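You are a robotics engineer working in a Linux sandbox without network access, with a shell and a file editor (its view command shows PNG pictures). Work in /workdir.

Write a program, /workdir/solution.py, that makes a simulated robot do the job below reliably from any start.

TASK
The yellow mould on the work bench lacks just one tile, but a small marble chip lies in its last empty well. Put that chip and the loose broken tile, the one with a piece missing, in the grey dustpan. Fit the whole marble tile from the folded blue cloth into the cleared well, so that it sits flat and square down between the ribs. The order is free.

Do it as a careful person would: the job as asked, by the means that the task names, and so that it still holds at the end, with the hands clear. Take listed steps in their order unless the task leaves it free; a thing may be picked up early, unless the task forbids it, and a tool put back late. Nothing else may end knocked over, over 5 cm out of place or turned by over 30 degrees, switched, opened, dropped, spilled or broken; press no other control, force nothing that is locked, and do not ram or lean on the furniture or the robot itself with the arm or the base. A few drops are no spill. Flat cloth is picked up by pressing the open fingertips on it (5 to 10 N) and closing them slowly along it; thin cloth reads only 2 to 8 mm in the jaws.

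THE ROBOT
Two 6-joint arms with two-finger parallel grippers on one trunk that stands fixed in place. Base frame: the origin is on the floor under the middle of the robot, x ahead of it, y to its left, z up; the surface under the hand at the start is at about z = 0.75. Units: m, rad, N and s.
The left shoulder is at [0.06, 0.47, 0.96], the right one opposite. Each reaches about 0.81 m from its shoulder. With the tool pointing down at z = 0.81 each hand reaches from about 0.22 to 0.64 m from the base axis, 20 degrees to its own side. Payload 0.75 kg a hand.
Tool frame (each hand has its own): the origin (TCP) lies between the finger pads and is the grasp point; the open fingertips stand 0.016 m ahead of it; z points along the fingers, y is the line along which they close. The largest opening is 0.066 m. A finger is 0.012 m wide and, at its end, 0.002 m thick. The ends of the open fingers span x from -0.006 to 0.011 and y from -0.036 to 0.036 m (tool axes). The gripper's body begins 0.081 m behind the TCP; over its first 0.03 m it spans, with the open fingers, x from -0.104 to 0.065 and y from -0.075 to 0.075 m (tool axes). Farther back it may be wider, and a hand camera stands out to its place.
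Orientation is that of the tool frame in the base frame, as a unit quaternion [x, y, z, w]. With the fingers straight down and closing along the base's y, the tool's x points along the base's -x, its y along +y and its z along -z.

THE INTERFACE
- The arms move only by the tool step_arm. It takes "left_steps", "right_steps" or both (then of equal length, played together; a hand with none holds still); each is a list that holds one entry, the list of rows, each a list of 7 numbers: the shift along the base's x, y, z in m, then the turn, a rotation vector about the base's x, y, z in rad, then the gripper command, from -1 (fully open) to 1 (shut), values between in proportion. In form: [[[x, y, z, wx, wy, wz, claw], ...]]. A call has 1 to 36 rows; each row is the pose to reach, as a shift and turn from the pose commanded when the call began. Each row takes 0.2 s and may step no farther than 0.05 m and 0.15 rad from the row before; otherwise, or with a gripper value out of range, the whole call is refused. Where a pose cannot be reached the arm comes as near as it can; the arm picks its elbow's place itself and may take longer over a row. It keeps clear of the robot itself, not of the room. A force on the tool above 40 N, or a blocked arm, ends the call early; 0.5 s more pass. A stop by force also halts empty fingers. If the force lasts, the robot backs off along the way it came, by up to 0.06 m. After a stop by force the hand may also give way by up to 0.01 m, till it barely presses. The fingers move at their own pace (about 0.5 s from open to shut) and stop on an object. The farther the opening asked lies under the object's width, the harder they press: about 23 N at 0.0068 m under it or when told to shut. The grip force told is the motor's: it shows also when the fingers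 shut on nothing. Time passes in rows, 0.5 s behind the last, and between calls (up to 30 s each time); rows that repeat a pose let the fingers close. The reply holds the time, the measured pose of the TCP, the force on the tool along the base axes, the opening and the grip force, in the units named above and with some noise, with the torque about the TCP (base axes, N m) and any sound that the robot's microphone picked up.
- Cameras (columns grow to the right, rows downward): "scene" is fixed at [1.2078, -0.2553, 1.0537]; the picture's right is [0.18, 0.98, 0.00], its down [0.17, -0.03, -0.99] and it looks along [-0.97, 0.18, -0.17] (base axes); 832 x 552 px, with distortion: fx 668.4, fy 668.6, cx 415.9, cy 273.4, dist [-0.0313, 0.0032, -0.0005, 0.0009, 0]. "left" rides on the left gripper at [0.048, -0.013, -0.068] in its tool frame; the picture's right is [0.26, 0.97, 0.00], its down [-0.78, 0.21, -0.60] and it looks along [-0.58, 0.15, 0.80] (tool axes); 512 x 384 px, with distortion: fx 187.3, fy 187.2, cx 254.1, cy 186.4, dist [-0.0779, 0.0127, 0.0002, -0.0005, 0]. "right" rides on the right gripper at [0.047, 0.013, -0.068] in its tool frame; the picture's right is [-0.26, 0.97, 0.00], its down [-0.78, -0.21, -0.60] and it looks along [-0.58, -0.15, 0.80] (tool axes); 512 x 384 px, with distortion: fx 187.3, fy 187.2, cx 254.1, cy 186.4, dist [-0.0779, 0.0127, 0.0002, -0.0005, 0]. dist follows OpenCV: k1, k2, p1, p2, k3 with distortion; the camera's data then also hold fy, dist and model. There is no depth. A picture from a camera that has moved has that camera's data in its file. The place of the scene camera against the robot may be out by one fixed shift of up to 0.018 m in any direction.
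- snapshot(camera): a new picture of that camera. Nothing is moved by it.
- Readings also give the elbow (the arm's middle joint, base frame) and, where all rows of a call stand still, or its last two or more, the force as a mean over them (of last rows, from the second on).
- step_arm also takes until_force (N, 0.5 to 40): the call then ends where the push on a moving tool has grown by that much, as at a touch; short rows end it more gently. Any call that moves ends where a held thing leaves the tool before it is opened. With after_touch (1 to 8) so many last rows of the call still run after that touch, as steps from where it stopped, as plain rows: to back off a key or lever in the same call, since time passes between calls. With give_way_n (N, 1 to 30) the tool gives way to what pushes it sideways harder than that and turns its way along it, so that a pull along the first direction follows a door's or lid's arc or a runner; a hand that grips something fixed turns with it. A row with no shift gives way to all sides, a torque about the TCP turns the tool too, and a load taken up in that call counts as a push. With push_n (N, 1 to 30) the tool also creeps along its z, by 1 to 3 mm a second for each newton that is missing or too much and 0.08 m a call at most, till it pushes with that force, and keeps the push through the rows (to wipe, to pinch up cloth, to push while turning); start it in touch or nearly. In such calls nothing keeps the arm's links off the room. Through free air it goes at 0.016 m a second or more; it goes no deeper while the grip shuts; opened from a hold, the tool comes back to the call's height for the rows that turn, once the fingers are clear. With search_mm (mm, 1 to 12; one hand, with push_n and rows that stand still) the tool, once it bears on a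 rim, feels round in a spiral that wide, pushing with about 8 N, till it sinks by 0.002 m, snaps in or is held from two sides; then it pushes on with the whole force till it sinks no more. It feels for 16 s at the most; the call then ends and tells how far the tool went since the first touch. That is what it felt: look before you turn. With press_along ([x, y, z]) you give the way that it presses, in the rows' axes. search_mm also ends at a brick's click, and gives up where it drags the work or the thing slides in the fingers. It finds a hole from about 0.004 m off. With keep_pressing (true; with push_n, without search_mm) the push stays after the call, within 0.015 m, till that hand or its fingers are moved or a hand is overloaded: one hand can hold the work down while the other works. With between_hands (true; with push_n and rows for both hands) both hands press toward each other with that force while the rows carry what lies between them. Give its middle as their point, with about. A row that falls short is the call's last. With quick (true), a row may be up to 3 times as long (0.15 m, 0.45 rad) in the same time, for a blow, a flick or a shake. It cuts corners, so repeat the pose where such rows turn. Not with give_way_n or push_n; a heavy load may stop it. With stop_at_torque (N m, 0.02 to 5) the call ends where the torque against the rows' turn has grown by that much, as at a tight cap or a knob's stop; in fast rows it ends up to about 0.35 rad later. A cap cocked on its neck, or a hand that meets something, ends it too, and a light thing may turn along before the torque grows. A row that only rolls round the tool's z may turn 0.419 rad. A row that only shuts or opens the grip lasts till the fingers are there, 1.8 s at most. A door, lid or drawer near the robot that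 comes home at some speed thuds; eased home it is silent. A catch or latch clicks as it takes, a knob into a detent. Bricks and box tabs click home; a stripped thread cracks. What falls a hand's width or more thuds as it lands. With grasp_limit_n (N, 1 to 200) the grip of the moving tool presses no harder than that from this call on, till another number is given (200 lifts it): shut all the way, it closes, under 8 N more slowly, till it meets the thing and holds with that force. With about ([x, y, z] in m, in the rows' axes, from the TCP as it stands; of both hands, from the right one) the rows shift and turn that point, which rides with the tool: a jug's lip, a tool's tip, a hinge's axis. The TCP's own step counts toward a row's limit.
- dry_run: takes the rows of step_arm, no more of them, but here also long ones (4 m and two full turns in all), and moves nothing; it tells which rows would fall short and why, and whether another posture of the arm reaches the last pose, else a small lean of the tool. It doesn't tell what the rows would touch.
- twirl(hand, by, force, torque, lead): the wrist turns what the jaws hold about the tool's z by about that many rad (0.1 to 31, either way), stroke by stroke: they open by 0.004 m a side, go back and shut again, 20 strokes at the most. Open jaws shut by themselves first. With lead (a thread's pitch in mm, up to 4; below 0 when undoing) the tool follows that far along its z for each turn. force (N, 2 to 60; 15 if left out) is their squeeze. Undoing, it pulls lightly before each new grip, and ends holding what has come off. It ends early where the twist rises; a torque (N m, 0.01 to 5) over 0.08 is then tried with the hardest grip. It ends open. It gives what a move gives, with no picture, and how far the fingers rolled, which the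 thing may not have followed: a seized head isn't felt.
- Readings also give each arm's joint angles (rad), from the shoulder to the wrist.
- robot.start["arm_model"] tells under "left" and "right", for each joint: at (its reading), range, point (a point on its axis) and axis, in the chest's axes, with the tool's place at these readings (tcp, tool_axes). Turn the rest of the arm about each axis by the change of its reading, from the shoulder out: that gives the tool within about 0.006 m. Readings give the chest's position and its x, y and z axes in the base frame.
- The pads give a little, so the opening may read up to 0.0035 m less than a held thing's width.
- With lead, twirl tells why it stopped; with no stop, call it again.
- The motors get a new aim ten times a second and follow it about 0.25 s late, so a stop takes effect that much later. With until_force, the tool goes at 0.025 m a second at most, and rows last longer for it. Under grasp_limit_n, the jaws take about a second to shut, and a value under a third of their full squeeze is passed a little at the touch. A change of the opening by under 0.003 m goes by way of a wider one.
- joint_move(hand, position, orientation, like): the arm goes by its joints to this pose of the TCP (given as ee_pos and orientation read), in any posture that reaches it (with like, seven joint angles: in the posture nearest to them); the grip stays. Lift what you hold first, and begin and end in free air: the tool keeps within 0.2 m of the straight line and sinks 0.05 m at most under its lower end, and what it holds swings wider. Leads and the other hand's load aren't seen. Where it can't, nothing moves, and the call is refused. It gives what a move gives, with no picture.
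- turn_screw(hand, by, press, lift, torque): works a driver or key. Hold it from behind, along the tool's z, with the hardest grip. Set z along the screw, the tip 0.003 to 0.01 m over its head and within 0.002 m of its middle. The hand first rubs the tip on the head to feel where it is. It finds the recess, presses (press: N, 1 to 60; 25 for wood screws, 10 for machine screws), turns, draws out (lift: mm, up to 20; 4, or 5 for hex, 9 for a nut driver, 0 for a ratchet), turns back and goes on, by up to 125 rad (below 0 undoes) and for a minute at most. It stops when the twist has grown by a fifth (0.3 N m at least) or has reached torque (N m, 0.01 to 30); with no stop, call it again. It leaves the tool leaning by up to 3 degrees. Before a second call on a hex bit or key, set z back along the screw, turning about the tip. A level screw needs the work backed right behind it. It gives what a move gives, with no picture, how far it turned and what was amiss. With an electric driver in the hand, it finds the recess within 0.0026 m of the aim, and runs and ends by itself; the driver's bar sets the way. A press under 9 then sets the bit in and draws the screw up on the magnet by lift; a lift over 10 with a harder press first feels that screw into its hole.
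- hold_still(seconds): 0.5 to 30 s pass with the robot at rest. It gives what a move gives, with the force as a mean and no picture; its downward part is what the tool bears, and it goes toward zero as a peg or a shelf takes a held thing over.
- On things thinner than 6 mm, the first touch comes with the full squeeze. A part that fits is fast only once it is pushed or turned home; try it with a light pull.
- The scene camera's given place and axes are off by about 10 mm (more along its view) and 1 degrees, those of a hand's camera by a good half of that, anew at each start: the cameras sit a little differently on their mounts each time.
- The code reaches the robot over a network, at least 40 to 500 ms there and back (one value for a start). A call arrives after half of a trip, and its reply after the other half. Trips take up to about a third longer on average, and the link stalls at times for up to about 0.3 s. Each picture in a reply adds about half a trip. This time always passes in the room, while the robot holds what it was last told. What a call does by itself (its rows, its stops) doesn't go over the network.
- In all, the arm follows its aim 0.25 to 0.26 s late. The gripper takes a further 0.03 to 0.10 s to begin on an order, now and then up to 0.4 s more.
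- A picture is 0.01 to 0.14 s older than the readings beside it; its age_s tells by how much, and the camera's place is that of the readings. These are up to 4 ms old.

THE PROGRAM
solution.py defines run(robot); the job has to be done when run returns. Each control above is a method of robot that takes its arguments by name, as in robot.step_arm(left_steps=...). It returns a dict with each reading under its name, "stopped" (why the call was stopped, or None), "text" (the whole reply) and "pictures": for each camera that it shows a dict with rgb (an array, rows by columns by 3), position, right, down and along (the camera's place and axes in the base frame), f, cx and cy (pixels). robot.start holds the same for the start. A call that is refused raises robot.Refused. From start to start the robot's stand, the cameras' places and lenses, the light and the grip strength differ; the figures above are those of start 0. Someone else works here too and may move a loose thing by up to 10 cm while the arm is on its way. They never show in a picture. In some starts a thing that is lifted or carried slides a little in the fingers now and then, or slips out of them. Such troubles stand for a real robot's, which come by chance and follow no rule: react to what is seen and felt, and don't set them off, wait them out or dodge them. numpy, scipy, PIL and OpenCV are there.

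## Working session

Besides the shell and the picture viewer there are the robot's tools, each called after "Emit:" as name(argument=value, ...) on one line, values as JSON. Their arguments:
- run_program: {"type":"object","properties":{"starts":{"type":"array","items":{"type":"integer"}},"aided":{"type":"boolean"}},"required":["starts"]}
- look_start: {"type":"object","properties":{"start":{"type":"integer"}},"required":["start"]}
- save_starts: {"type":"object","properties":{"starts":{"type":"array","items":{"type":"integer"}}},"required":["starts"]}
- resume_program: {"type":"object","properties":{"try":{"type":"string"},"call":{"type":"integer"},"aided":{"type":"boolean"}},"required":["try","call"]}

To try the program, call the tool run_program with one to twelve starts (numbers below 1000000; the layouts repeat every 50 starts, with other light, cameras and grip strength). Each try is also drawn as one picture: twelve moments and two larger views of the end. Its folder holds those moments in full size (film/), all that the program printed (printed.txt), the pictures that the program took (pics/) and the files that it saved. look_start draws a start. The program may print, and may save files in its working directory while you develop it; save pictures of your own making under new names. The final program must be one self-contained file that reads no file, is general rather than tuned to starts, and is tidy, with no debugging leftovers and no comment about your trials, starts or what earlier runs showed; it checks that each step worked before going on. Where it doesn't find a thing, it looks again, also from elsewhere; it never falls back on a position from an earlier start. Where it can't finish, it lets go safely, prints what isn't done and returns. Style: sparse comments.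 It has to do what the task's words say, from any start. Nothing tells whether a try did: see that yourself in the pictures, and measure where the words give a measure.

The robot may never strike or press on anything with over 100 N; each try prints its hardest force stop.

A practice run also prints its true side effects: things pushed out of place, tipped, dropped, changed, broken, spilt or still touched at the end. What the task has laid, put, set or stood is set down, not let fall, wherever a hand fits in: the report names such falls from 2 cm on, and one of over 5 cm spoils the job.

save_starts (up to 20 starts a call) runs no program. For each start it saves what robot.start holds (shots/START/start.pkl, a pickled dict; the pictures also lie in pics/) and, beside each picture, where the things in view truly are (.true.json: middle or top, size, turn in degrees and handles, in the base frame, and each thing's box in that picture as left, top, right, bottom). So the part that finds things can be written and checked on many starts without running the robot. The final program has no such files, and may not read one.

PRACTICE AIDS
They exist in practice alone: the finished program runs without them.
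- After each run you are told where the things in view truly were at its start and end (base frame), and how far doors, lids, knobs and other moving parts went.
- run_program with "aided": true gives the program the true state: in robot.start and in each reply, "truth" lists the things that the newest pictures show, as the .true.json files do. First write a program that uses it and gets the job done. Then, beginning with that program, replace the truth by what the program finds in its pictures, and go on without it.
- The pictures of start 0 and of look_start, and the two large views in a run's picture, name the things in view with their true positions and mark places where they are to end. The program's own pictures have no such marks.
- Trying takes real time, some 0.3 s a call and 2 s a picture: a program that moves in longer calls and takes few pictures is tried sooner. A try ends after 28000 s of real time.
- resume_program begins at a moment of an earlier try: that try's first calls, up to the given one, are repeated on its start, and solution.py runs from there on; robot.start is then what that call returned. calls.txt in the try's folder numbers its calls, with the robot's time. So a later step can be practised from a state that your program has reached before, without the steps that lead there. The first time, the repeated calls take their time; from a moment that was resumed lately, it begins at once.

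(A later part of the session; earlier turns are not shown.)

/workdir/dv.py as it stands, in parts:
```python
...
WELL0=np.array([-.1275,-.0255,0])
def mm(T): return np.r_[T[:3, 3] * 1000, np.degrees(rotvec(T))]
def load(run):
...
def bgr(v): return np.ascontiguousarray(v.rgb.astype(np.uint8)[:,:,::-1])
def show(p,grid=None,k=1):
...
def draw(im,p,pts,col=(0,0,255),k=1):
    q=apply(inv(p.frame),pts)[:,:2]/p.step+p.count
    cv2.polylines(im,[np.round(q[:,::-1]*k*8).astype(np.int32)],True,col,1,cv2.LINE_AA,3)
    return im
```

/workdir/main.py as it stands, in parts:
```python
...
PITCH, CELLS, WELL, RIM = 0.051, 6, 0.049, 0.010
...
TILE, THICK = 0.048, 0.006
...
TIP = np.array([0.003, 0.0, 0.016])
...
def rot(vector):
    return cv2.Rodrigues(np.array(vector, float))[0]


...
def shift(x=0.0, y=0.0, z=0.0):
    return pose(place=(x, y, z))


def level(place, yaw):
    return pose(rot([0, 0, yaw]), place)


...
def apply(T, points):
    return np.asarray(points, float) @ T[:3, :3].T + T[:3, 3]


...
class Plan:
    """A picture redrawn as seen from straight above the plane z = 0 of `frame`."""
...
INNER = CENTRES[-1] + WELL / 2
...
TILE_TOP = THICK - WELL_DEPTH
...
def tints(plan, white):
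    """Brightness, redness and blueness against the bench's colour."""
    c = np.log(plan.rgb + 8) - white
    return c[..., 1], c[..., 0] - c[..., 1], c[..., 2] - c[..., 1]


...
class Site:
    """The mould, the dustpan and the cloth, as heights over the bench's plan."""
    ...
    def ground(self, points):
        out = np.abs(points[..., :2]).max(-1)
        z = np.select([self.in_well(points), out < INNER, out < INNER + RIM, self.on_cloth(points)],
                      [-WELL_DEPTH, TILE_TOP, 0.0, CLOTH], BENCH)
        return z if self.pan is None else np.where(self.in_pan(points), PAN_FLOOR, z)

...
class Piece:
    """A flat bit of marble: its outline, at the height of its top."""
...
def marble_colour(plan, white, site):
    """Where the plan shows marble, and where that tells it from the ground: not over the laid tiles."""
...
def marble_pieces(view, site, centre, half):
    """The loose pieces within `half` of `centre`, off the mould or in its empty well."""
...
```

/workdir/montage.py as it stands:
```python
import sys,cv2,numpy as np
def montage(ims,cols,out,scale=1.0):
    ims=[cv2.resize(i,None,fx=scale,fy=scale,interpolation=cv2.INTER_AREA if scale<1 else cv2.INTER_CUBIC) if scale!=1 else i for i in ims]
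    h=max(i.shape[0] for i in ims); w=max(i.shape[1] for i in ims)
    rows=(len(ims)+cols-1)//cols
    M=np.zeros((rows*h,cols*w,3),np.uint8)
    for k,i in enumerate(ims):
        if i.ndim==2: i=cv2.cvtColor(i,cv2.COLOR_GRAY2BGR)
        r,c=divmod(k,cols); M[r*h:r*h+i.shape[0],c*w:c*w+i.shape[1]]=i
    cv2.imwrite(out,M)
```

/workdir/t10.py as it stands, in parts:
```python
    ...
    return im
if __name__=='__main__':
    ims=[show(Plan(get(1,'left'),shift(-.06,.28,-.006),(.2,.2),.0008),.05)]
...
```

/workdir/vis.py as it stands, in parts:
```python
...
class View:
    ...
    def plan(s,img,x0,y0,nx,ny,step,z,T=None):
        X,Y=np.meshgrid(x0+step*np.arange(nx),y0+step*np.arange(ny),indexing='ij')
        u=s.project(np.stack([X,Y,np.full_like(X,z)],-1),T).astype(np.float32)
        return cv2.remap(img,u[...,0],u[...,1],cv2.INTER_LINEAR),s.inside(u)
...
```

Emit:
run_program(starts=[4,6,7], aided=true)

```text
start 4: the program ran to its end; ended at 355 s after 190 calls; force stops 0; side effects: none; picture: runs/018_start4/film.png
truly, at the start (base frame, m): broken tile middle [0.345, 0.125, 0.753], turned -90.0 degrees; dustpan top [0.47, 0.23, 0.755], turned 0.0 degrees; marble chip middle [0.377, -0.082, 0.755], turned -90.0 degrees; marble tile middle [0.4, -0.46, 0.773], turned -90.0 degrees; first row third well top [0.377, -0.082, 0.753], turned 90.0 degrees; marble tile middle [0.377, 0.071, 0.756], turned 180.0 degrees; marble tile middle [0.377, 0.02, 0.756], turned 90.0 degrees; marble tile middle [0.428, 0.071, 0.756], turned 90.0 degrees; marble tile middle [0.429, 0.02, 0.756], turned 90.0 degrees; marble tile middle [0.377, -0.031, 0.756], turned -90.0 degrees; marble tile middle [0.377, -0.184, 0.756], turned -90.0 degrees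; marble tile middle [0.377, -0.133, 0.756], turned -90.0 degrees; marble tile middle [0.428, -0.184, 0.756], turned -90.0 degrees; marble tile middle [0.428, -0.031, 0.756], turned 180.0 degrees; marble tile middle [0.428, -0.133, 0.756], turned 180.0 degrees; marble tile middle [0.48, 0.071, 0.756], turned 0.0 degrees
truly, at the end (base frame, m): broken tile middle [0.488, 0.248, 0.757], turned -29.0 degrees; dustpan top [0.47, 0.23, 0.755], turned 0.0 degrees; marble chip middle [0.472, 0.189, 0.756], turned -15.0 degrees; marble tile middle [0.4, -0.46, 0.773], turned -90.0 degrees; first row third well top [0.378, -0.082, 0.753], turned 90.0 degrees; dustpan middle [0.432, 0.23, 0.782], turned 0.0 degrees; marble tile middle [0.48, 0.07, 0.756], turned 0.0 degrees; marble tile middle [0.53, 0.07, 0.756], turned -180.0 degrees; marble tile middle [0.429, 0.07, 0.756], turned 90.0 degrees; marble tile middle [0.581, 0.07, 0.756], turned -90.0 degrees; marble tile middle [0.378, 0.071, 0.756], turned 180.0 degrees; marble tile middle [0.48, 0.019, 0.756], turned 180.0 degrees; marble tile middle [0.531, 0.02, 0.756], turned -90.0 degrees; marble tile middle [0.429, 0.019, 0.756], turned 90.0 degrees; marble tile middle [0.633, 0.071, 0.756], turned -90.0 degrees; marble tile middle [0.582, 0.02, 0.756], turned -90.0 degrees
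[7] locate broken tile [-163.9  185.3   -8. ] 1486 True
[9] pick broken tile w 46.8
[13] pick broken tile w 47.2
[17] pick broken tile w 47.0
[22] pick broken tile w 46.8
[23] locate chip [-127.6  -25.3   -5. ] 66 True
[25] pick chip w 6.5
[29] pick chip w 6.1
[33] pick chip w 5.6
[37] pick chip w 5.6
[41] pick chip w 5.6
[45] pick chip w 5.2

start 6: the program ran to its end; ended at 120 s after 68 calls; force stops 0; side effects: broken tile is still touched; picture: runs/018_start6/film.png
truly, at the start (base frame, m): broken tile middle [0.395, 0.125, 0.753], turned -90.0 degrees; dustpan top [0.52, 0.23, 0.755], turned 0.0 degrees; marble chip middle [0.427, -0.082, 0.755], turned -90.0 degrees; marble tile middle [0.45, -0.46, 0.773], turned -90.0 degrees; first row third well top [0.427, -0.082, 0.753], turned 90.0 degrees; marble tile middle [0.427, -0.133, 0.756], turned -90.0 degrees; marble tile middle [0.427, -0.184, 0.756], turned -90.0 degrees; marble tile middle [0.478, -0.133, 0.756], turned 180.0 degrees; marble tile middle [0.427, -0.031, 0.756], turned -90.0 degrees; marble tile middle [0.478, -0.184, 0.756], turned -90.0 degrees; marble tile middle [0.478, -0.082, 0.756], turned -90.0 degrees; marble tile middle [0.427, 0.071, 0.756], turned 180.0 degrees; marble tile middle [0.427, 0.02, 0.756], turned 90.0 degrees; marble tile middle [0.478, -0.031, 0.756], turned 180.0 degrees; marble tile middle [0.529, -0.133, 0.756], turned -90.0 degrees; marble tile middle [0.53, -0.184, 0.756], turned 180.0 degrees
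truly, at the end (base frame, m): broken tile middle [0.598, 0.058, 0.782], turned -106.0 degrees; dustpan top [0.523, 0.236, 0.755], turned -1.0 degrees; marble chip middle [0.428, -0.082, 0.755], turned -90.0 degrees; marble tile middle [0.45, -0.46, 0.773], turned -90.0 degrees; first row third well top [0.428, -0.082, 0.753], turned 90.0 degrees; marble tile middle [0.58, 0.071, 0.756], turned 180.0 degrees; marble tile middle [0.581, 0.02, 0.756], turned -90.0 degrees; marble tile middle [0.632, 0.071, 0.756], turned -90.0 degrees; marble tile middle [0.53, 0.07, 0.756], turned 0.0 degrees; marble tile middle [0.632, 0.02, 0.756], turned -90.0 degrees; marble tile middle [0.53, 0.02, 0.756], turned 180.0 degrees; marble tile middle [0.581, -0.031, 0.756], turned -90.0 degrees; marble tile middle [0.682, 0.071, 0.756], turned -90.0 degrees; marble tile middle [0.479, 0.07, 0.756], turned 90.0 degrees; marble tile middle [0.632, -0.031, 0.756], turned -90.0 degrees; marble tile middle [0.53, -0.031, 0.756], turned 0.0 degrees
[7] locate broken tile [-163.6  185.4   -8. ] 1469 True
[8] pick broken tile w 46.8
[12] pick broken tile w 47.6
[17] pick broken tile w 48.4
TROUBLE the left arm can't get there [0.  0.1 0. ]

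start 7: the program ran to its end; ended at 347 s after 185 calls; force stops 0; side effects: none; picture: runs/018_start7/film.png
truly, at the start (base frame, m): broken tile middle [0.295, 0.225, 0.753], turned -90.0 degrees; dustpan top [0.42, 0.33, 0.755], turned 0.0 degrees; marble chip middle [0.328, 0.018, 0.755], turned -90.0 degrees; marble tile middle [0.35, -0.36, 0.773], turned -90.0 degrees; first row third well top [0.328, 0.018, 0.753], turned 90.0 degrees; marble tile middle [0.327, -0.084, 0.756], turned -90.0 degrees; marble tile middle [0.378, -0.084, 0.756], turned -90.0 degrees; marble tile middle [0.327, -0.033, 0.756], turned -90.0 degrees; marble tile middle [0.378, 0.171, 0.756], turned 90.0 degrees; marble tile middle [0.327, 0.171, 0.756], turned 180.0 degrees; marble tile middle [0.379, -0.033, 0.756], turned 180.0 degrees; marble tile middle [0.43, -0.084, 0.756], turned 180.0 degrees; marble tile middle [0.43, 0.171, 0.756], turned 0.0 degrees; marble tile middle [0.429, -0.033, 0.756], turned -90.0 degrees; marble tile middle [0.379, 0.12, 0.756], turned 90.0 degrees; marble tile middle [0.327, 0.12, 0.756], turned 90.0 degrees
truly, at the end (base frame, m): broken tile middle [0.452, 0.343, 0.757], turned -21.0 degrees; dustpan top [0.421, 0.332, 0.755], turned 0.0 degrees; marble chip middle [0.438, 0.276, 0.756], turned -15.0 degrees; marble tile middle [0.35, -0.36, 0.773], turned -90.0 degrees; first row third well top [0.327, 0.018, 0.753], turned 90.0 degrees; dustpan middle [0.384, 0.332, 0.782], turned 0.0 degrees; marble tile middle [0.43, 0.17, 0.756], turned 0.0 degrees; marble tile middle [0.481, 0.17, 0.756], turned 180.0 degrees; marble tile middle [0.379, 0.171, 0.756], turned 90.0 degrees; marble tile middle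 [0.532, 0.17, 0.756], turned -90.0 degrees; marble tile middle [0.328, 0.171, 0.756], turned 180.0 degrees; marble tile middle [0.43, 0.119, 0.756], turned 180.0 degrees; marble tile middle [0.48, 0.12, 0.756], turned -90.0 degrees; marble tile middle [0.379, 0.12, 0.756], turned 90.0 degrees; marble tile middle [0.583, 0.17, 0.756], turned -90.0 degrees; marble tile middle [0.531, 0.12, 0.756], turned -90.0 degrees
[7] locate broken tile [-164.   185.4   -8. ] 1480 True
[8] pick broken tile w 46.9
[12] pick broken tile w 47.6
[16] pick broken tile w 47.3
[20] pick broken tile w 47.3
[21] locate chip [-127.6  -24.9   -5. ] 61 True
[22] pick chip w 7.1
[26] pick chip w 7.1
[30] pick chip w 7.1
[34] pick chip w 7.1
[38] pick chip w 7.1
[42] pick chip w 7.1
```

```bash
cd /workdir && cat > t28.py <<'E'
from dv import *
V=load('018_start6')
for k,v in enumerate(V[7:],7): print(k,np.round(v.q,2).tolist(),apply(v.tool,TIP)*1000,mm(v.tool)[3:])
montage([bgr(v) for v in V[12:18]],3,'tmp/a.png')
E
python3 t28.py; tail -5 runs/018_start6/calls.txt
```

```text
7 [0.8, 0.49, 1.48, 0.04, 1.14, -0.03] [-164.1  185.7  104.6] [ 70.4 165.1  -0.8]
8 [0.81, 0.64, 1.55, 0.03, 0.93, 0.74] [-170.3  181.3   18. ] [  4.8 179.8   0.2]
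9 [0.81, 0.86, 1.02, 0.03, 1.24, 0.62] [-115.4  125.3   44.7] [ -15.4 -179.    -0.4]
10 [0.82, 0.77, 0.97, 0.03, 1.33, 0.77] [-115.1  116.1  109.8] [  2.8 178.1  -2.6]
11 [0.72, 0.79, 1.01, 0.02, 1.0, -0.02] [-34.9 118.4  96.1] [ 57.7 152.3  -8.7]
12 [0.78, 0.89, 1.04, 0.03, 1.19, -0.91] [-99.5 136.6  23.8] [133.6 120.4  -0.2]
13 [0.74, 1.16, 0.54, 0.03, 1.39, -0.88] [-49.2 120.7   9.3] [128.2 124.6  -0.4]
14 [0.71, 0.79, 0.99, 0.03, 1.01, -0.03] [-30.8 119.5  99.7] [ 57.7 152.1  -9.3]
15 [0.82, 0.77, 0.96, 0.03, 1.34, 0.77] [-114.9  114.6  111.3] [  2.6 178.1  -2.9]
16 [0.84, 0.96, 0.93, -0.2, 1.07, 0.96] [-63.5 105.8  20.8] [ -4.4 164.9   1. ]
17 [0.83, 0.95, 0.93, -0.19, 1.07, 0.96] [-62.3 104.6  26.5] [ -4.5 164.7  -0.1]
18 [0.7, 1.2, 0.47, -0.14, 1.15, 0.57] [ 30.  118.7  21.6] [ 12.2 160.2  -3.9]
64 113.6 s step_arm
65 115.0 s step_arm
66 116.6 s step_arm
67 119.5 s step_arm
68 119.5 s snapshot
```

View /workdir/tmp/a.png

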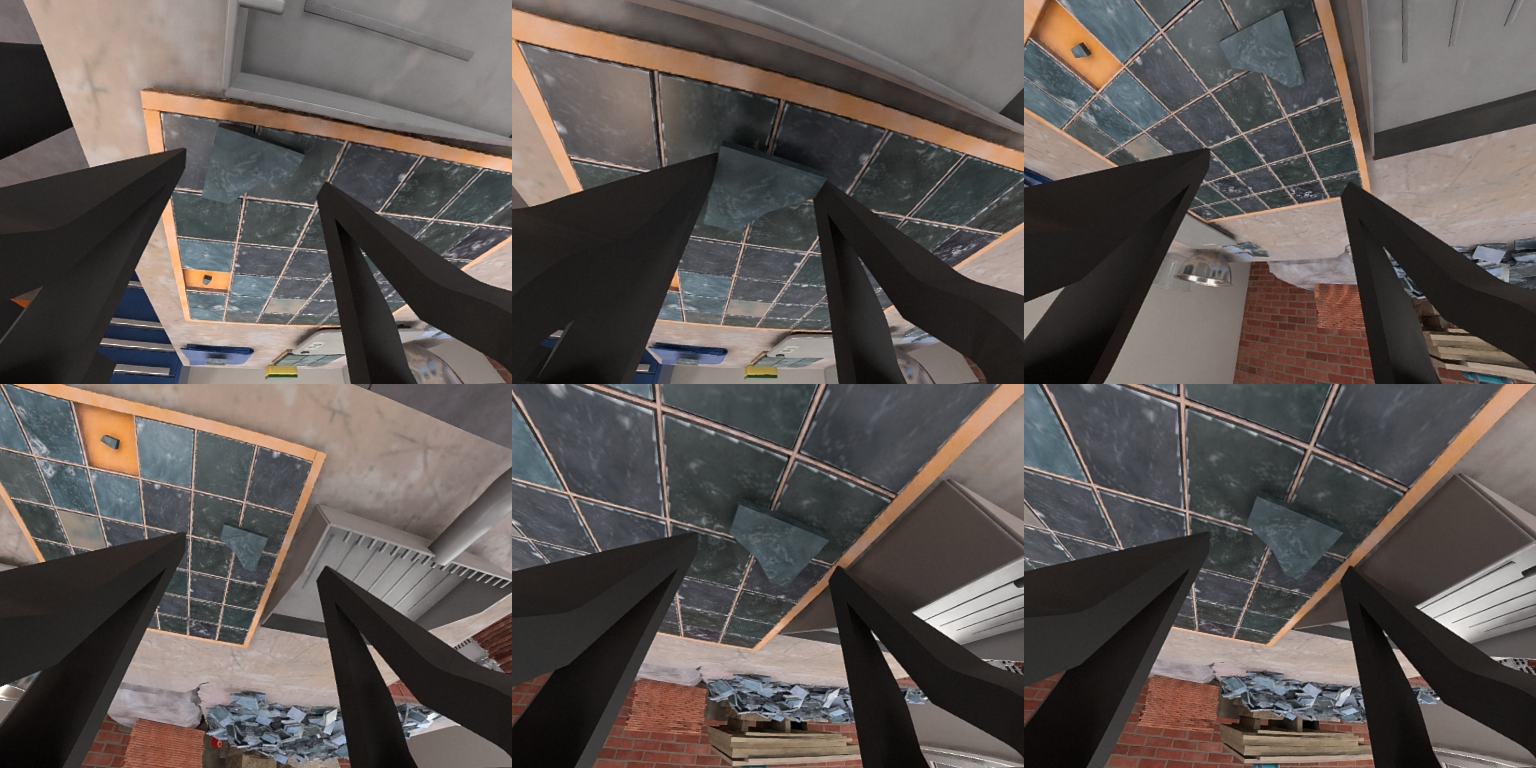

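```bash
cd /workdir && cat > t29.py <<'E'
from dv import *
def change_map(view,before,site,near,half=0.05):
    step=0.0007
    now,then=(Plan(v,shift(near[0],near[1],TILE_TOP+THICK/2),half,step) for v in (view,before))
    new,old=(cv2.GaussianBlur(np.log(p.rgb+20),(0,0),1.2) for p in (now,then))
    seen=now.seen&then.seen
    d=new-old; d-=np.median(d[seen],0)
    slope=np.sqrt((np.array(np.gradient(old,axis=(0,1)))**2).sum(0))
    z=norm(d/(0.02+0.8*slope),axis=2)/np.sqrt(3)
    return now,then,z*seen,d
if __name__=='__main__':
  ims=[]
  for run in ('018_start4','018_start7'):
    V=load(run); site=Site(WELL0)
    for v in V:
        if hasattr(v,'ref') and v.kind=='chip':
            now,then,z,d=change_map(v,V[v.ref],site,v.spot)
            ims+=[show(now),np.clip(z*50,0,255).astype(np.uint8)]
            print(run,v.ref,(v.T-V[v.ref].T)[:3,3]*1000,np.percentile(z,[50,90,99]).round(2).tolist())
  montage(ims,8,'tmp/a.png',1.4)
E
python3 t29.py
```

```text
018_start4 5 [ 0.2 -0.6  0.2] [0.25, 1.66, 6.6]
018_start4 3 [ 0.1 -1.2  1.4] [0.2, 1.24, 7.15]
018_start4 5 [-1.2 -0.5 -1.1] [0.24, 0.82, 3.98]
018_start4 4 [-2.   2.4 -3.3] [0.22, 0.84, 4.22]
018_start4 4 [ 0.3 -0.2 -0.2] [0.19, 0.71, 4.98]
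018_start4 5 [ 1.4  0.6 -1. ] [0.22, 0.82, 5.92]
018_start4 4 [ 1.  -0.   1.3] [0.28, 0.91, 3.93]
018_start4 3 [-0.2 -1.   1.2] [0.39, 1.25, 6.45]
018_start4 4 [0.7 0.1 1.2] [0.3, 0.95, 4.75]
018_start4 3 [-0.7 -0.   1.5] [0.42, 1.42, 5.73]
018_start7 5 [1.1 1.9 0.9] [0.32, 1.5, 5.8]
018_start7 3 [ 0.5 -0.5  1.7] [0.15, 1.35, 7.51]
018_start7 5 [-0.1  1.  -0.2] [0.31, 1.01, 3.72]
018_start7 3 [-0.3 -0.   1.2] [0.17, 0.65, 2.65]
018_start7 4 [ 0.2 -0.3  3.7] [0.27, 1.03, 4.33]
018_start7 3 [-0.4  1.2 -0.3] [0.22, 0.87, 4.99]
018_start7 4 [-1.4  0.8  0.2] [0.34, 0.95, 2.93]
018_start7 3 [ 1.1 -0.3  0.4] [0.42, 1.24, 4.55]
018_start7 4 [-1.5  1.5 -0.7] [0.36, 1.07, 4.27]
018_start7 0 [ 0.9 -1.3  0.1] [0.54, 1.81, 7.51]
```

View /workdir/tmp/a.png

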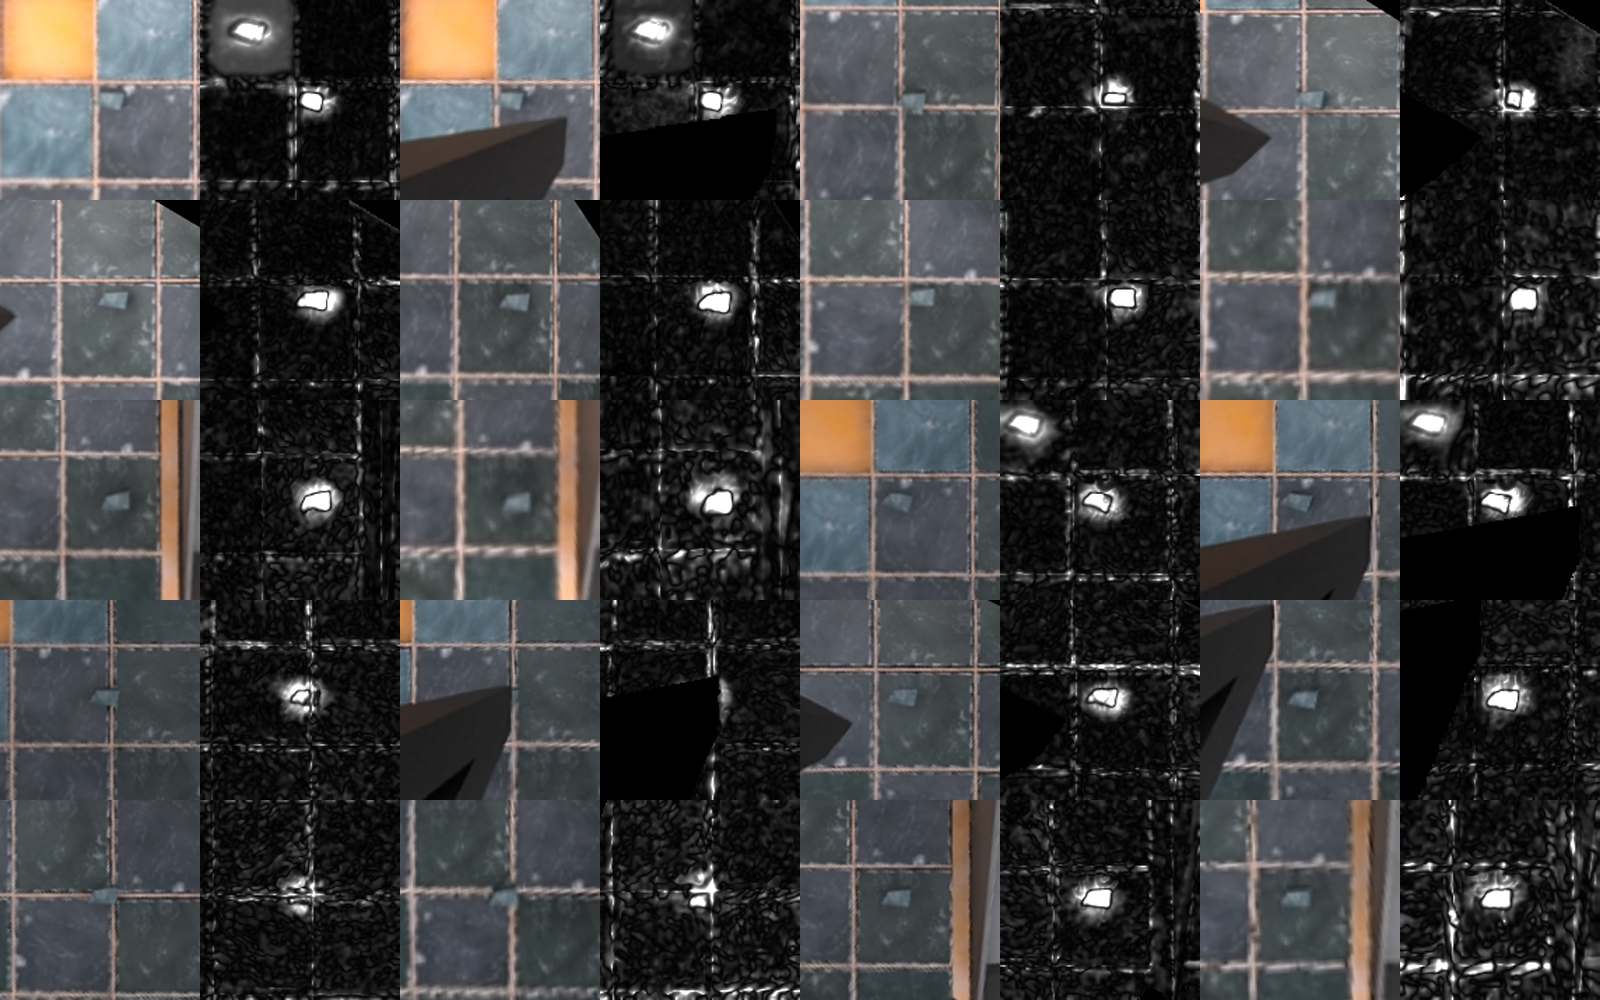

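```bash
cd /workdir && cat > t30.py <<'E'
from dv import *
def find_changed(view, before, site, piece, near, dbg=None):
    """The piece, if it has come to lie on the mould near there since the same view was taken `before`."""
    step = 0.0008
    now, then = (Plan(v, shift(near[0], near[1], TILE_TOP + THICK / 2), 0.11, step) for v in (view, before))
    seen = now.seen & then.seen
    if seen.mean() < 0.2:
        return None
    new, old = (cv2.GaussianBlur(np.log(plan.rgb + 20), (0, 0), 1.2) for plan in (now, then))
    change = new - old - np.median((new - old)[seen], 0)
    noise = 0.02 + 0.5 * norm(np.gradient(old.mean(2)), axis=0)
    shade = np.clip(change.mean(2), -0.3, 0)
    other = np.clip(norm(change - shade[..., None], axis=2) / noise / 4, 0, 1)
    marble, telling = marble_colour(now, view.white, site)
    evidence = np.where(telling, marble, other - (1 - other) * np.clip(-shade / noise / 4, 0, 1)) * seen
    evidence = evidence.astype(np.float32)
    outline = piece.outline - piece.middle
    size = int(norm(outline, axis=1).max() / step) + 8
    tries = []
    for yaw in np.radians(np.arange(0, 360, 5)):
        inside = np.zeros((2 * size + 1,) * 2, np.uint8)
        cv2.fillPoly(inside, [np.round(8 * (outline @ rot([0, 0, -yaw]) / step + size)[:, 1::-1]).astype(np.int32)], 1, shift=3)
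        ring = cv2.dilate(inside, cv2.getStructuringElement(cv2.MORPH_ELLIPSE, (11, 11))) - inside
        score = cv2.filter2D(evidence, -1, (inside / inside.sum() - ring / ring.sum()).astype(np.float32))
        score *= (np.abs(now.points[..., :2]).max(-1) < INNER + RIM + 0.02) & seen
        tries.append((score.max(), yaw, now.points.reshape(-1, 3)[score.argmax()]))
    score, yaw, middle = max(tries, key=lambda t: t[0])
    middle[2] = site.ground(middle)
    out=Piece(apply(level(middle, yaw), outline), stands_out=False)
    if dbg is not None: dbg.update(now=now,evidence=evidence,score=score)
    return out
def true_at(v,name,run):
    w=[t for t in json.load(open('shots/%d/pics/000_scene.true.json'%(int(run.split('start')[1])%6))) if 'well' in t['name']][0]['top']
    t=[t for t in v.truth if t['name']==name]
    return None if not t else np.array(t[0]['centre'])-w+WELL0
if __name__=='__main__':
  ims=[]
  for run in ('018_start4','018_start6','018_start7'):
    V=load(run); site=Site(WELL0)
    for v in V:
        if hasattr(v,'ref'):
            d={}; t0=time.time()
            p=find_changed(v,V[v.ref],site,Piece(v.shape),v.spot,d)
            T=true_at(v,'marble chip' if v.kind=='chip' else v.kind,run)
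            other=[w for w in V if hasattr(w,'ref') and w.kind!=v.kind]
            print(run,v.kind,v.ref,'score %.2f'%d['score'],None if T is None else (p.box[:2,3]-T[:2])*1000,'laid',(p.middle-Piece(v.laid).middle)[:2]*1000,'%.1f'%(time.time()-t0))
            a=show(d['now']); draw(a,d['now'],p.outline); b=np.clip(128+127*d['evidence'],0,255).astype(np.uint8)
            ims+=[a[60:-60,60:-60],b[60:-60,60:-60]]
  montage(ims,10,'tmp/a.png',1.1)
E
python3 t30.py
```

```text
Traceback (most recent call last):
  File "/workdir/t30.py", line 44, in <module>
    T=true_at(v,'marble chip' if v.kind=='chip' else v.kind,run)
  File "/workdir/t30.py", line 33, in true_at
    w=[t for t in json.load(open('shots/%d/pics/000_scene.true.json'%(int(run.split('start')[1])%6))) if 'well' in t['name']][0]['top']
                                                                                                                   ~^^^^^^^^
TypeError: string indices must be integers, not 'str'
```

View /workdir/tmp/a.png

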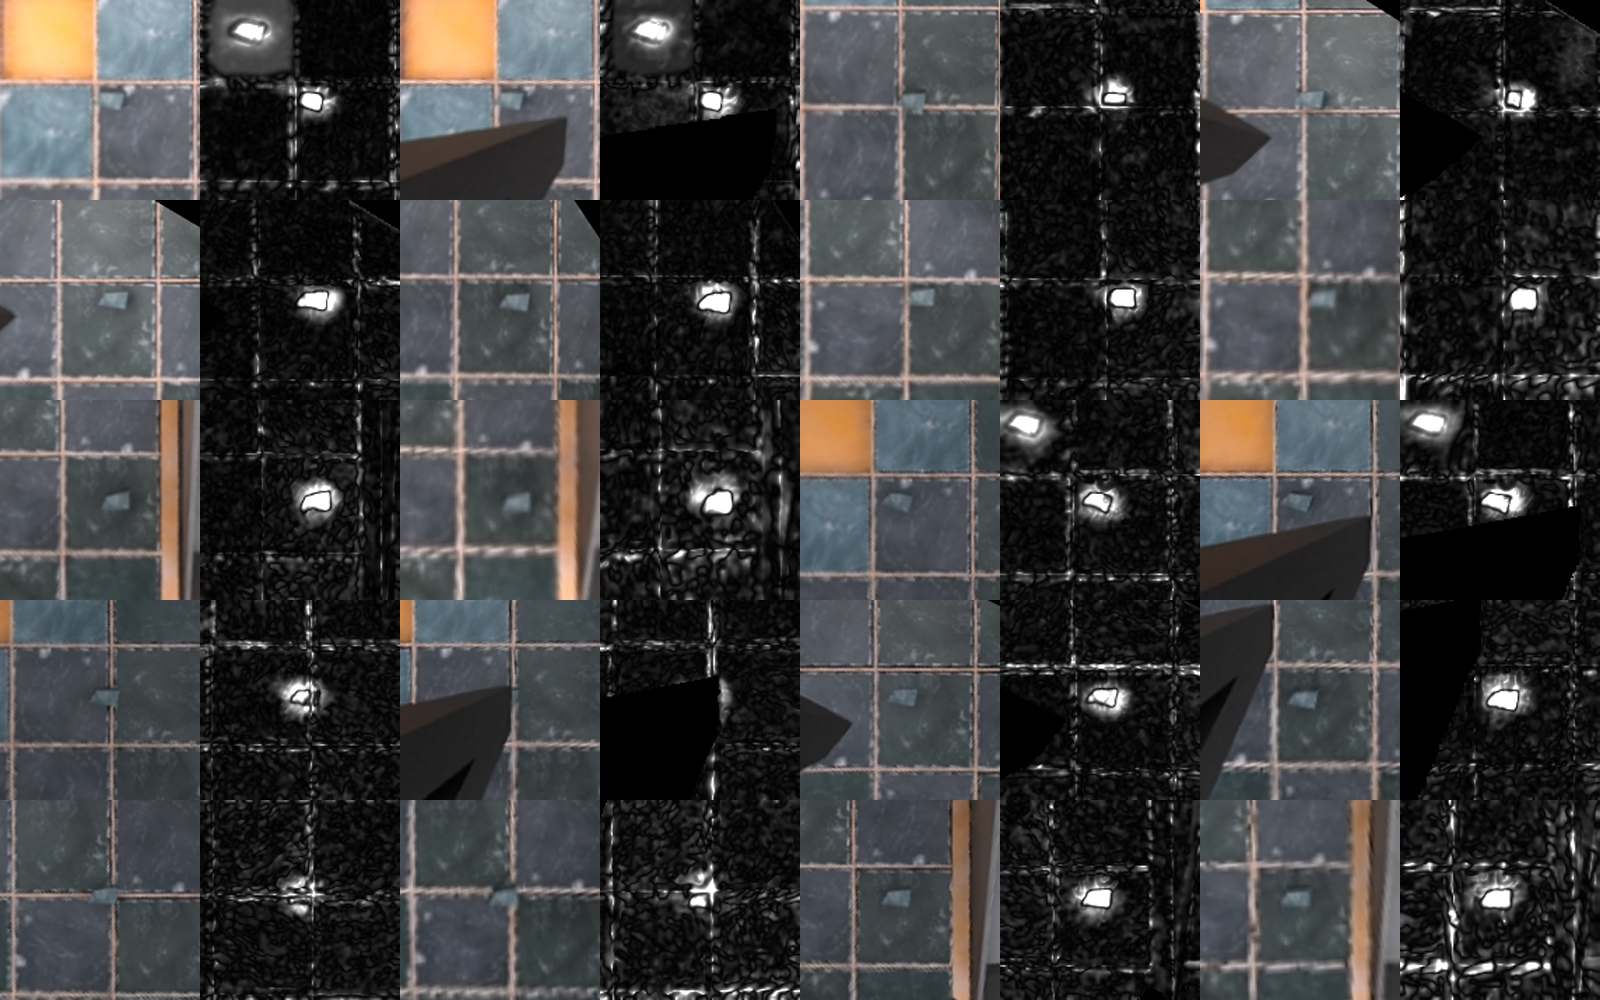

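```bash
cd /workdir && sed -i "s/%6))) if 'well'/%6)))['things'] if 'well'/" t30.py && python3 t30.py
```

```text
018_start4 broken tile 3 score 1.27 [0.7 0.8] laid [0.6 1. ] 0.7
018_start4 broken tile 4 score 0.21 [20.4 -9.2] laid [ 17.4 -15. ] 0.7
018_start4 broken tile 4 score 1.22 [ 0.9 -0.4] laid [1.6 1.9] 0.7
018_start4 broken tile 3 score 1.08 [1.7 0.4] laid [2.4 2.7] 0.7
018_start4 broken tile 4 score 1.16 [1.3 0.1] laid [1.7 0.8] 0.7
018_start4 broken tile 3 score 0.97 [5.  1.2] laid [4.9 1.6] 0.6
018_start4 chip 5 score 1.10 [-0.1 -0.4] laid [0.4 2. ] 0.6
018_start4 chip 3 score 1.08 [-0.9 -1.2] laid [-0.4  1.2] 0.8
018_start4 chip 5 score 1.07 [-0.8 -0.2] laid [1.3 2.9] 0.8
018_start4 chip 4 score 1.12 [-1.8  1.5] laid [0.5 4.5] 0.8
018_start4 chip 4 score 1.27 [-1.3 -0.2] laid [1.3 4.9] 0.8
018_start4 chip 5 score 1.30 [-0.4  0.6] laid [2.1 5.7] 0.8
018_start4 chip 4 score 1.22 [ 0.1 -0.1] laid [1.3 6.5] 0.7
018_start4 chip 3 score 0.90 [0.9 0.7] laid [2.1 7.3] 0.8
018_start4 chip 4 score 1.36 [-0.4  0.4] laid [3.3 6.6] 0.8
018_start4 chip 3 score 1.08 [-0.3  0.4] laid [3.3 6.6] 0.8
018_start6 broken tile 3 score 1.26 [0.8 1.2] laid [0.2 1.6] 0.7
018_start6 broken tile 4 score 0.26 [56.  10.8] laid [54.6 10.4] 0.7
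018_start6 broken tile 4 score 1.23 [ 0.  -0.2] laid [0.6 1.7] 0.7
018_start6 broken tile 3 score 1.07 [0.  0.6] laid [0.6 2.5] 0.7
018_start7 broken tile 3 score 1.32 [1.3 1.5] laid [-1.6  0.6] 0.6
018_start7 broken tile 0 score 1.27 [0.5 0.7] laid [-2.4 -0.2] 0.6
018_start7 broken tile 4 score 1.34 [-1.3  0.4] laid [-1.7 -0.7] 0.6
018_start7 broken tile 0 score 1.18 [-0.5  0.4] laid [-0.9 -0.7] 0.7
018_start7 broken tile 4 score 1.32 [-0.4  2. ] laid [ 1.5 -0.3] 0.7
018_start7 broken tile 0 score 1.05 [-0.4  1.2] laid [ 1.5 -1.1] 0.7
018_start7 chip 5 score 1.36 [-0.1 -0.1] laid [2.7 0.3] 0.9
018_start7 chip 3 score 1.26 [-0.1 -0.9] laid [ 2.7 -0.5] 0.8
018_start7 chip 5 score 1.22 [-0.8  0.4] laid [-0.5  1.4] 0.8
018_start7 chip 3 score 0.54 [70.4  4.5] laid [69.9  5.4] 0.8
018_start7 chip 4 score 1.32 [-1.1 -0.1] laid [0.1 1. ] 0.9
018_start7 chip 3 score 1.21 [-0.3 -0.1] laid [0.9 1. ] 0.8
018_start7 chip 4 score 1.05 [-0.7  0.1] laid [ 1.3 -0.4] 0.8
018_start7 chip 3 score 0.86 [-0.5  0.3] laid [ 1.3 -1.2] 0.8
018_start7 chip 4 score 1.28 [-0.6  1.8] laid [-0.4 -2.4] 0.8
018_start7 chip 0 score 1.07 [-0.6  1. ] laid [-0.4 -3.2] 0.8
```

View /workdir/tmp/a.png

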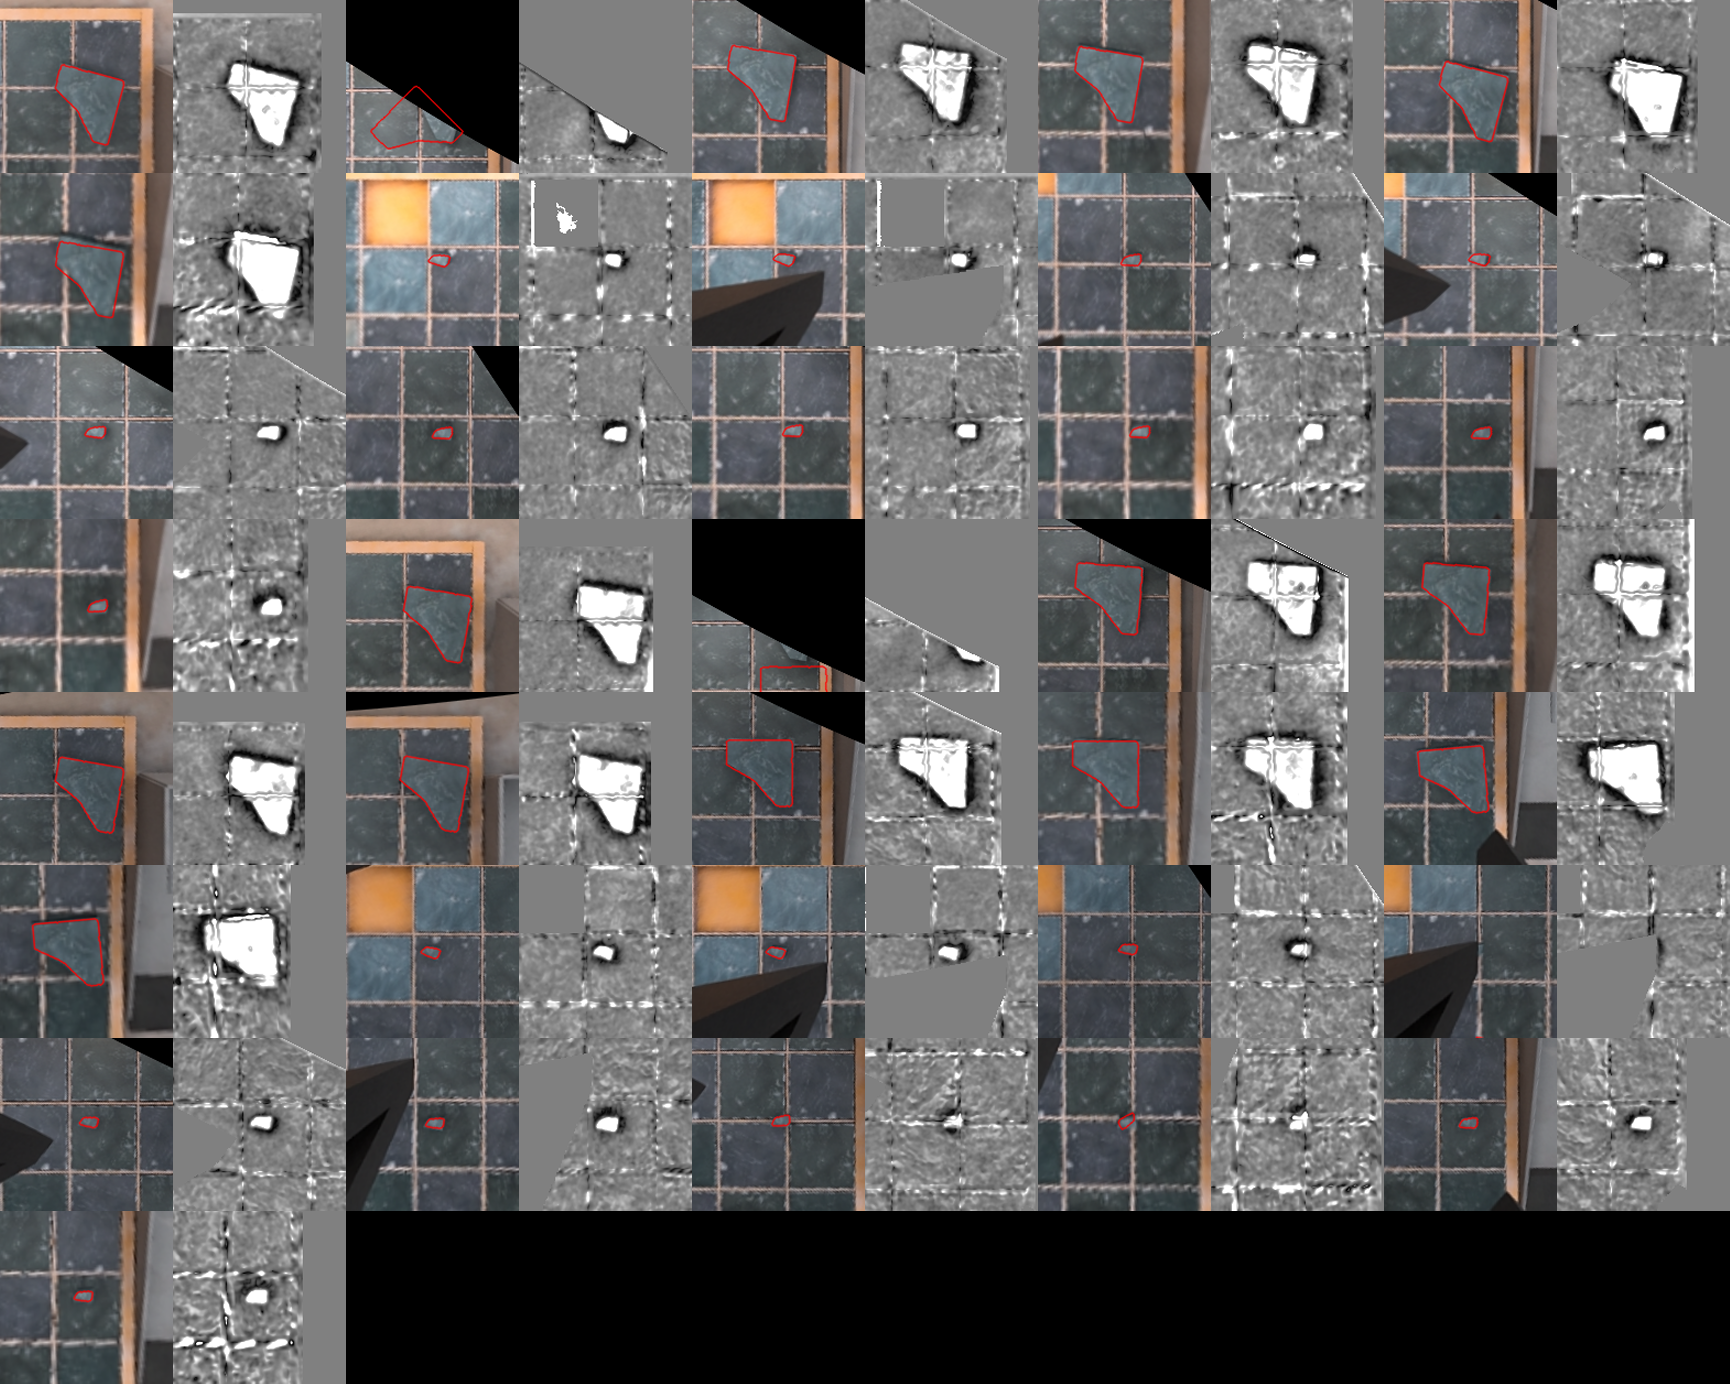

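```bash
cd /workdir && cat > t31.py <<'E'
from dv import *
site=Site(WELL0)
np.set_printoptions(precision=2)
for run,ks in (('018_start4',(5,23,24,27)),('018_start7',(5,21,24)),('018_start6',(5,)),('011_start2',(4,14,15)),('011_start3',(4,13,15))):
    V=load(run)
    for k in ks:
        v=V[k]; p=Plan(v,shift(*WELL0),0.022,0.0005); p.rgb=cv2.GaussianBlur(p.rgb,(0,0),1.2)
        l,r,b=tints(p,v.white); m=(r<0.04)&p.seen
        print(run,k,'n',m.sum()//4,'low-red: light',np.percentile(l[m],[2,50,98]) if m.any() else '', 'blue',np.percentile(b[m],[2,50,98]) if m.any() else '','| floor l',np.median(l[~m]).round(2),'b',np.median(b[~m]).round(2))
V=load('017_start2'); ims=[]
for k in (6,7,9,10):
    v=V[k]; c=(-.104,-.403) if k<8 else (-.119,-.327)
    p=Plan(v,shift(*c),0.05,0.0005); im=show(p); 
    for q in marble_pieces(v,site,c,0.07): draw(im,p,v.T[:3,3]+(q.outline-[0,0,.003]-v.T[:3,3])*v.T[2,3]/(v.T[2,3]-q.outline[0,2]+.003)); print(k,q.area,q.kind)
    l,r,b=tints(p,v.white); ims+=[im,np.clip(128+r*400,0,255).astype(np.uint8)]
    print(np.percentile(r[70:130,70:130],[5,50,95]),np.percentile(l[70:130,70:130],[5,50,95]))
montage(ims,4,'tmp/a.png',1.5)
E
python3 t31.py
```

```text
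018_start4 5 n 76 low-red: light [-0.6  -0.24 -0.12] blue [-0.08  0.05  0.11] | floor l 0.01 b -0.38
018_start4 23 n 81 low-red: light [-0.55 -0.3  -0.17] blue [-0.08  0.06  0.11] | floor l -0.05 b -0.38
018_start4 24 n 95 low-red: light [-0.94 -0.41 -0.28] blue [-0.06  0.1   0.11] | floor l -0.14 b -0.41
018_start4 27 n 149 low-red: light [0.16 0.17 0.18] blue [-0.39 -0.35 -0.31] | floor l 0.1 b -0.39
018_start7 5 n 75 low-red: light [-0.55 -0.34 -0.24] blue [-0.09  0.05  0.1 ] | floor l -0.12 b -0.42
018_start7 21 n 74 low-red: light [-0.48 -0.34 -0.22] blue [-0.09  0.06  0.1 ] | floor l -0.09 b -0.41
018_start7 24 n 0 low-red: light  blue  | floor l -0.05 b -0.43
018_start6 5 n 81 low-red: light [-0.74 -0.28 -0.14] blue [-0.08  0.07  0.11] | floor l -0.02 b -0.4
011_start2 4 n 73 low-red: light [-0.39 -0.16 -0.06] blue [-0.09  0.05  0.11] | floor l 0.08 b -0.39
011_start2 14 n 0 low-red: light  blue  | floor l -3.13 b 0.07
011_start2 15 n 84 low-red: light [-0.88 -0.45 -0.34] blue [-0.05  0.09  0.11] | floor l -0.17 b -0.42
011_start3 4 n 71 low-red: light [-0.51 -0.24 -0.14] blue [-0.08  0.04  0.1 ] | floor l 0.0 b -0.4
011_start3 13 n 73 low-red: light [-0.45 -0.2  -0.08] blue [-0.07  0.05  0.09] | floor l 0.06 b -0.41
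011_start3 15 n 91 low-red: light [-1.03 -0.41 -0.28] blue [-0.06  0.09  0.12] | floor l -0.14 b -0.42
6 2790.278265187051 tile
[-0.28 -0.24 -0.22] [-0.68 -0.56 -0.43]
7 3151.979931007023 tile
[-0.27 -0.23 -0.19] [-0.9  -0.78 -0.68]
9 1960.6594501531217 tile
[-0.28 -0.25 -0.21] [-0.71 -0.61 -0.47]
10 1983.082311197184 tile
[-0.24 -0.21 -0.17] [-0.85 -0.72 -0.54]
```

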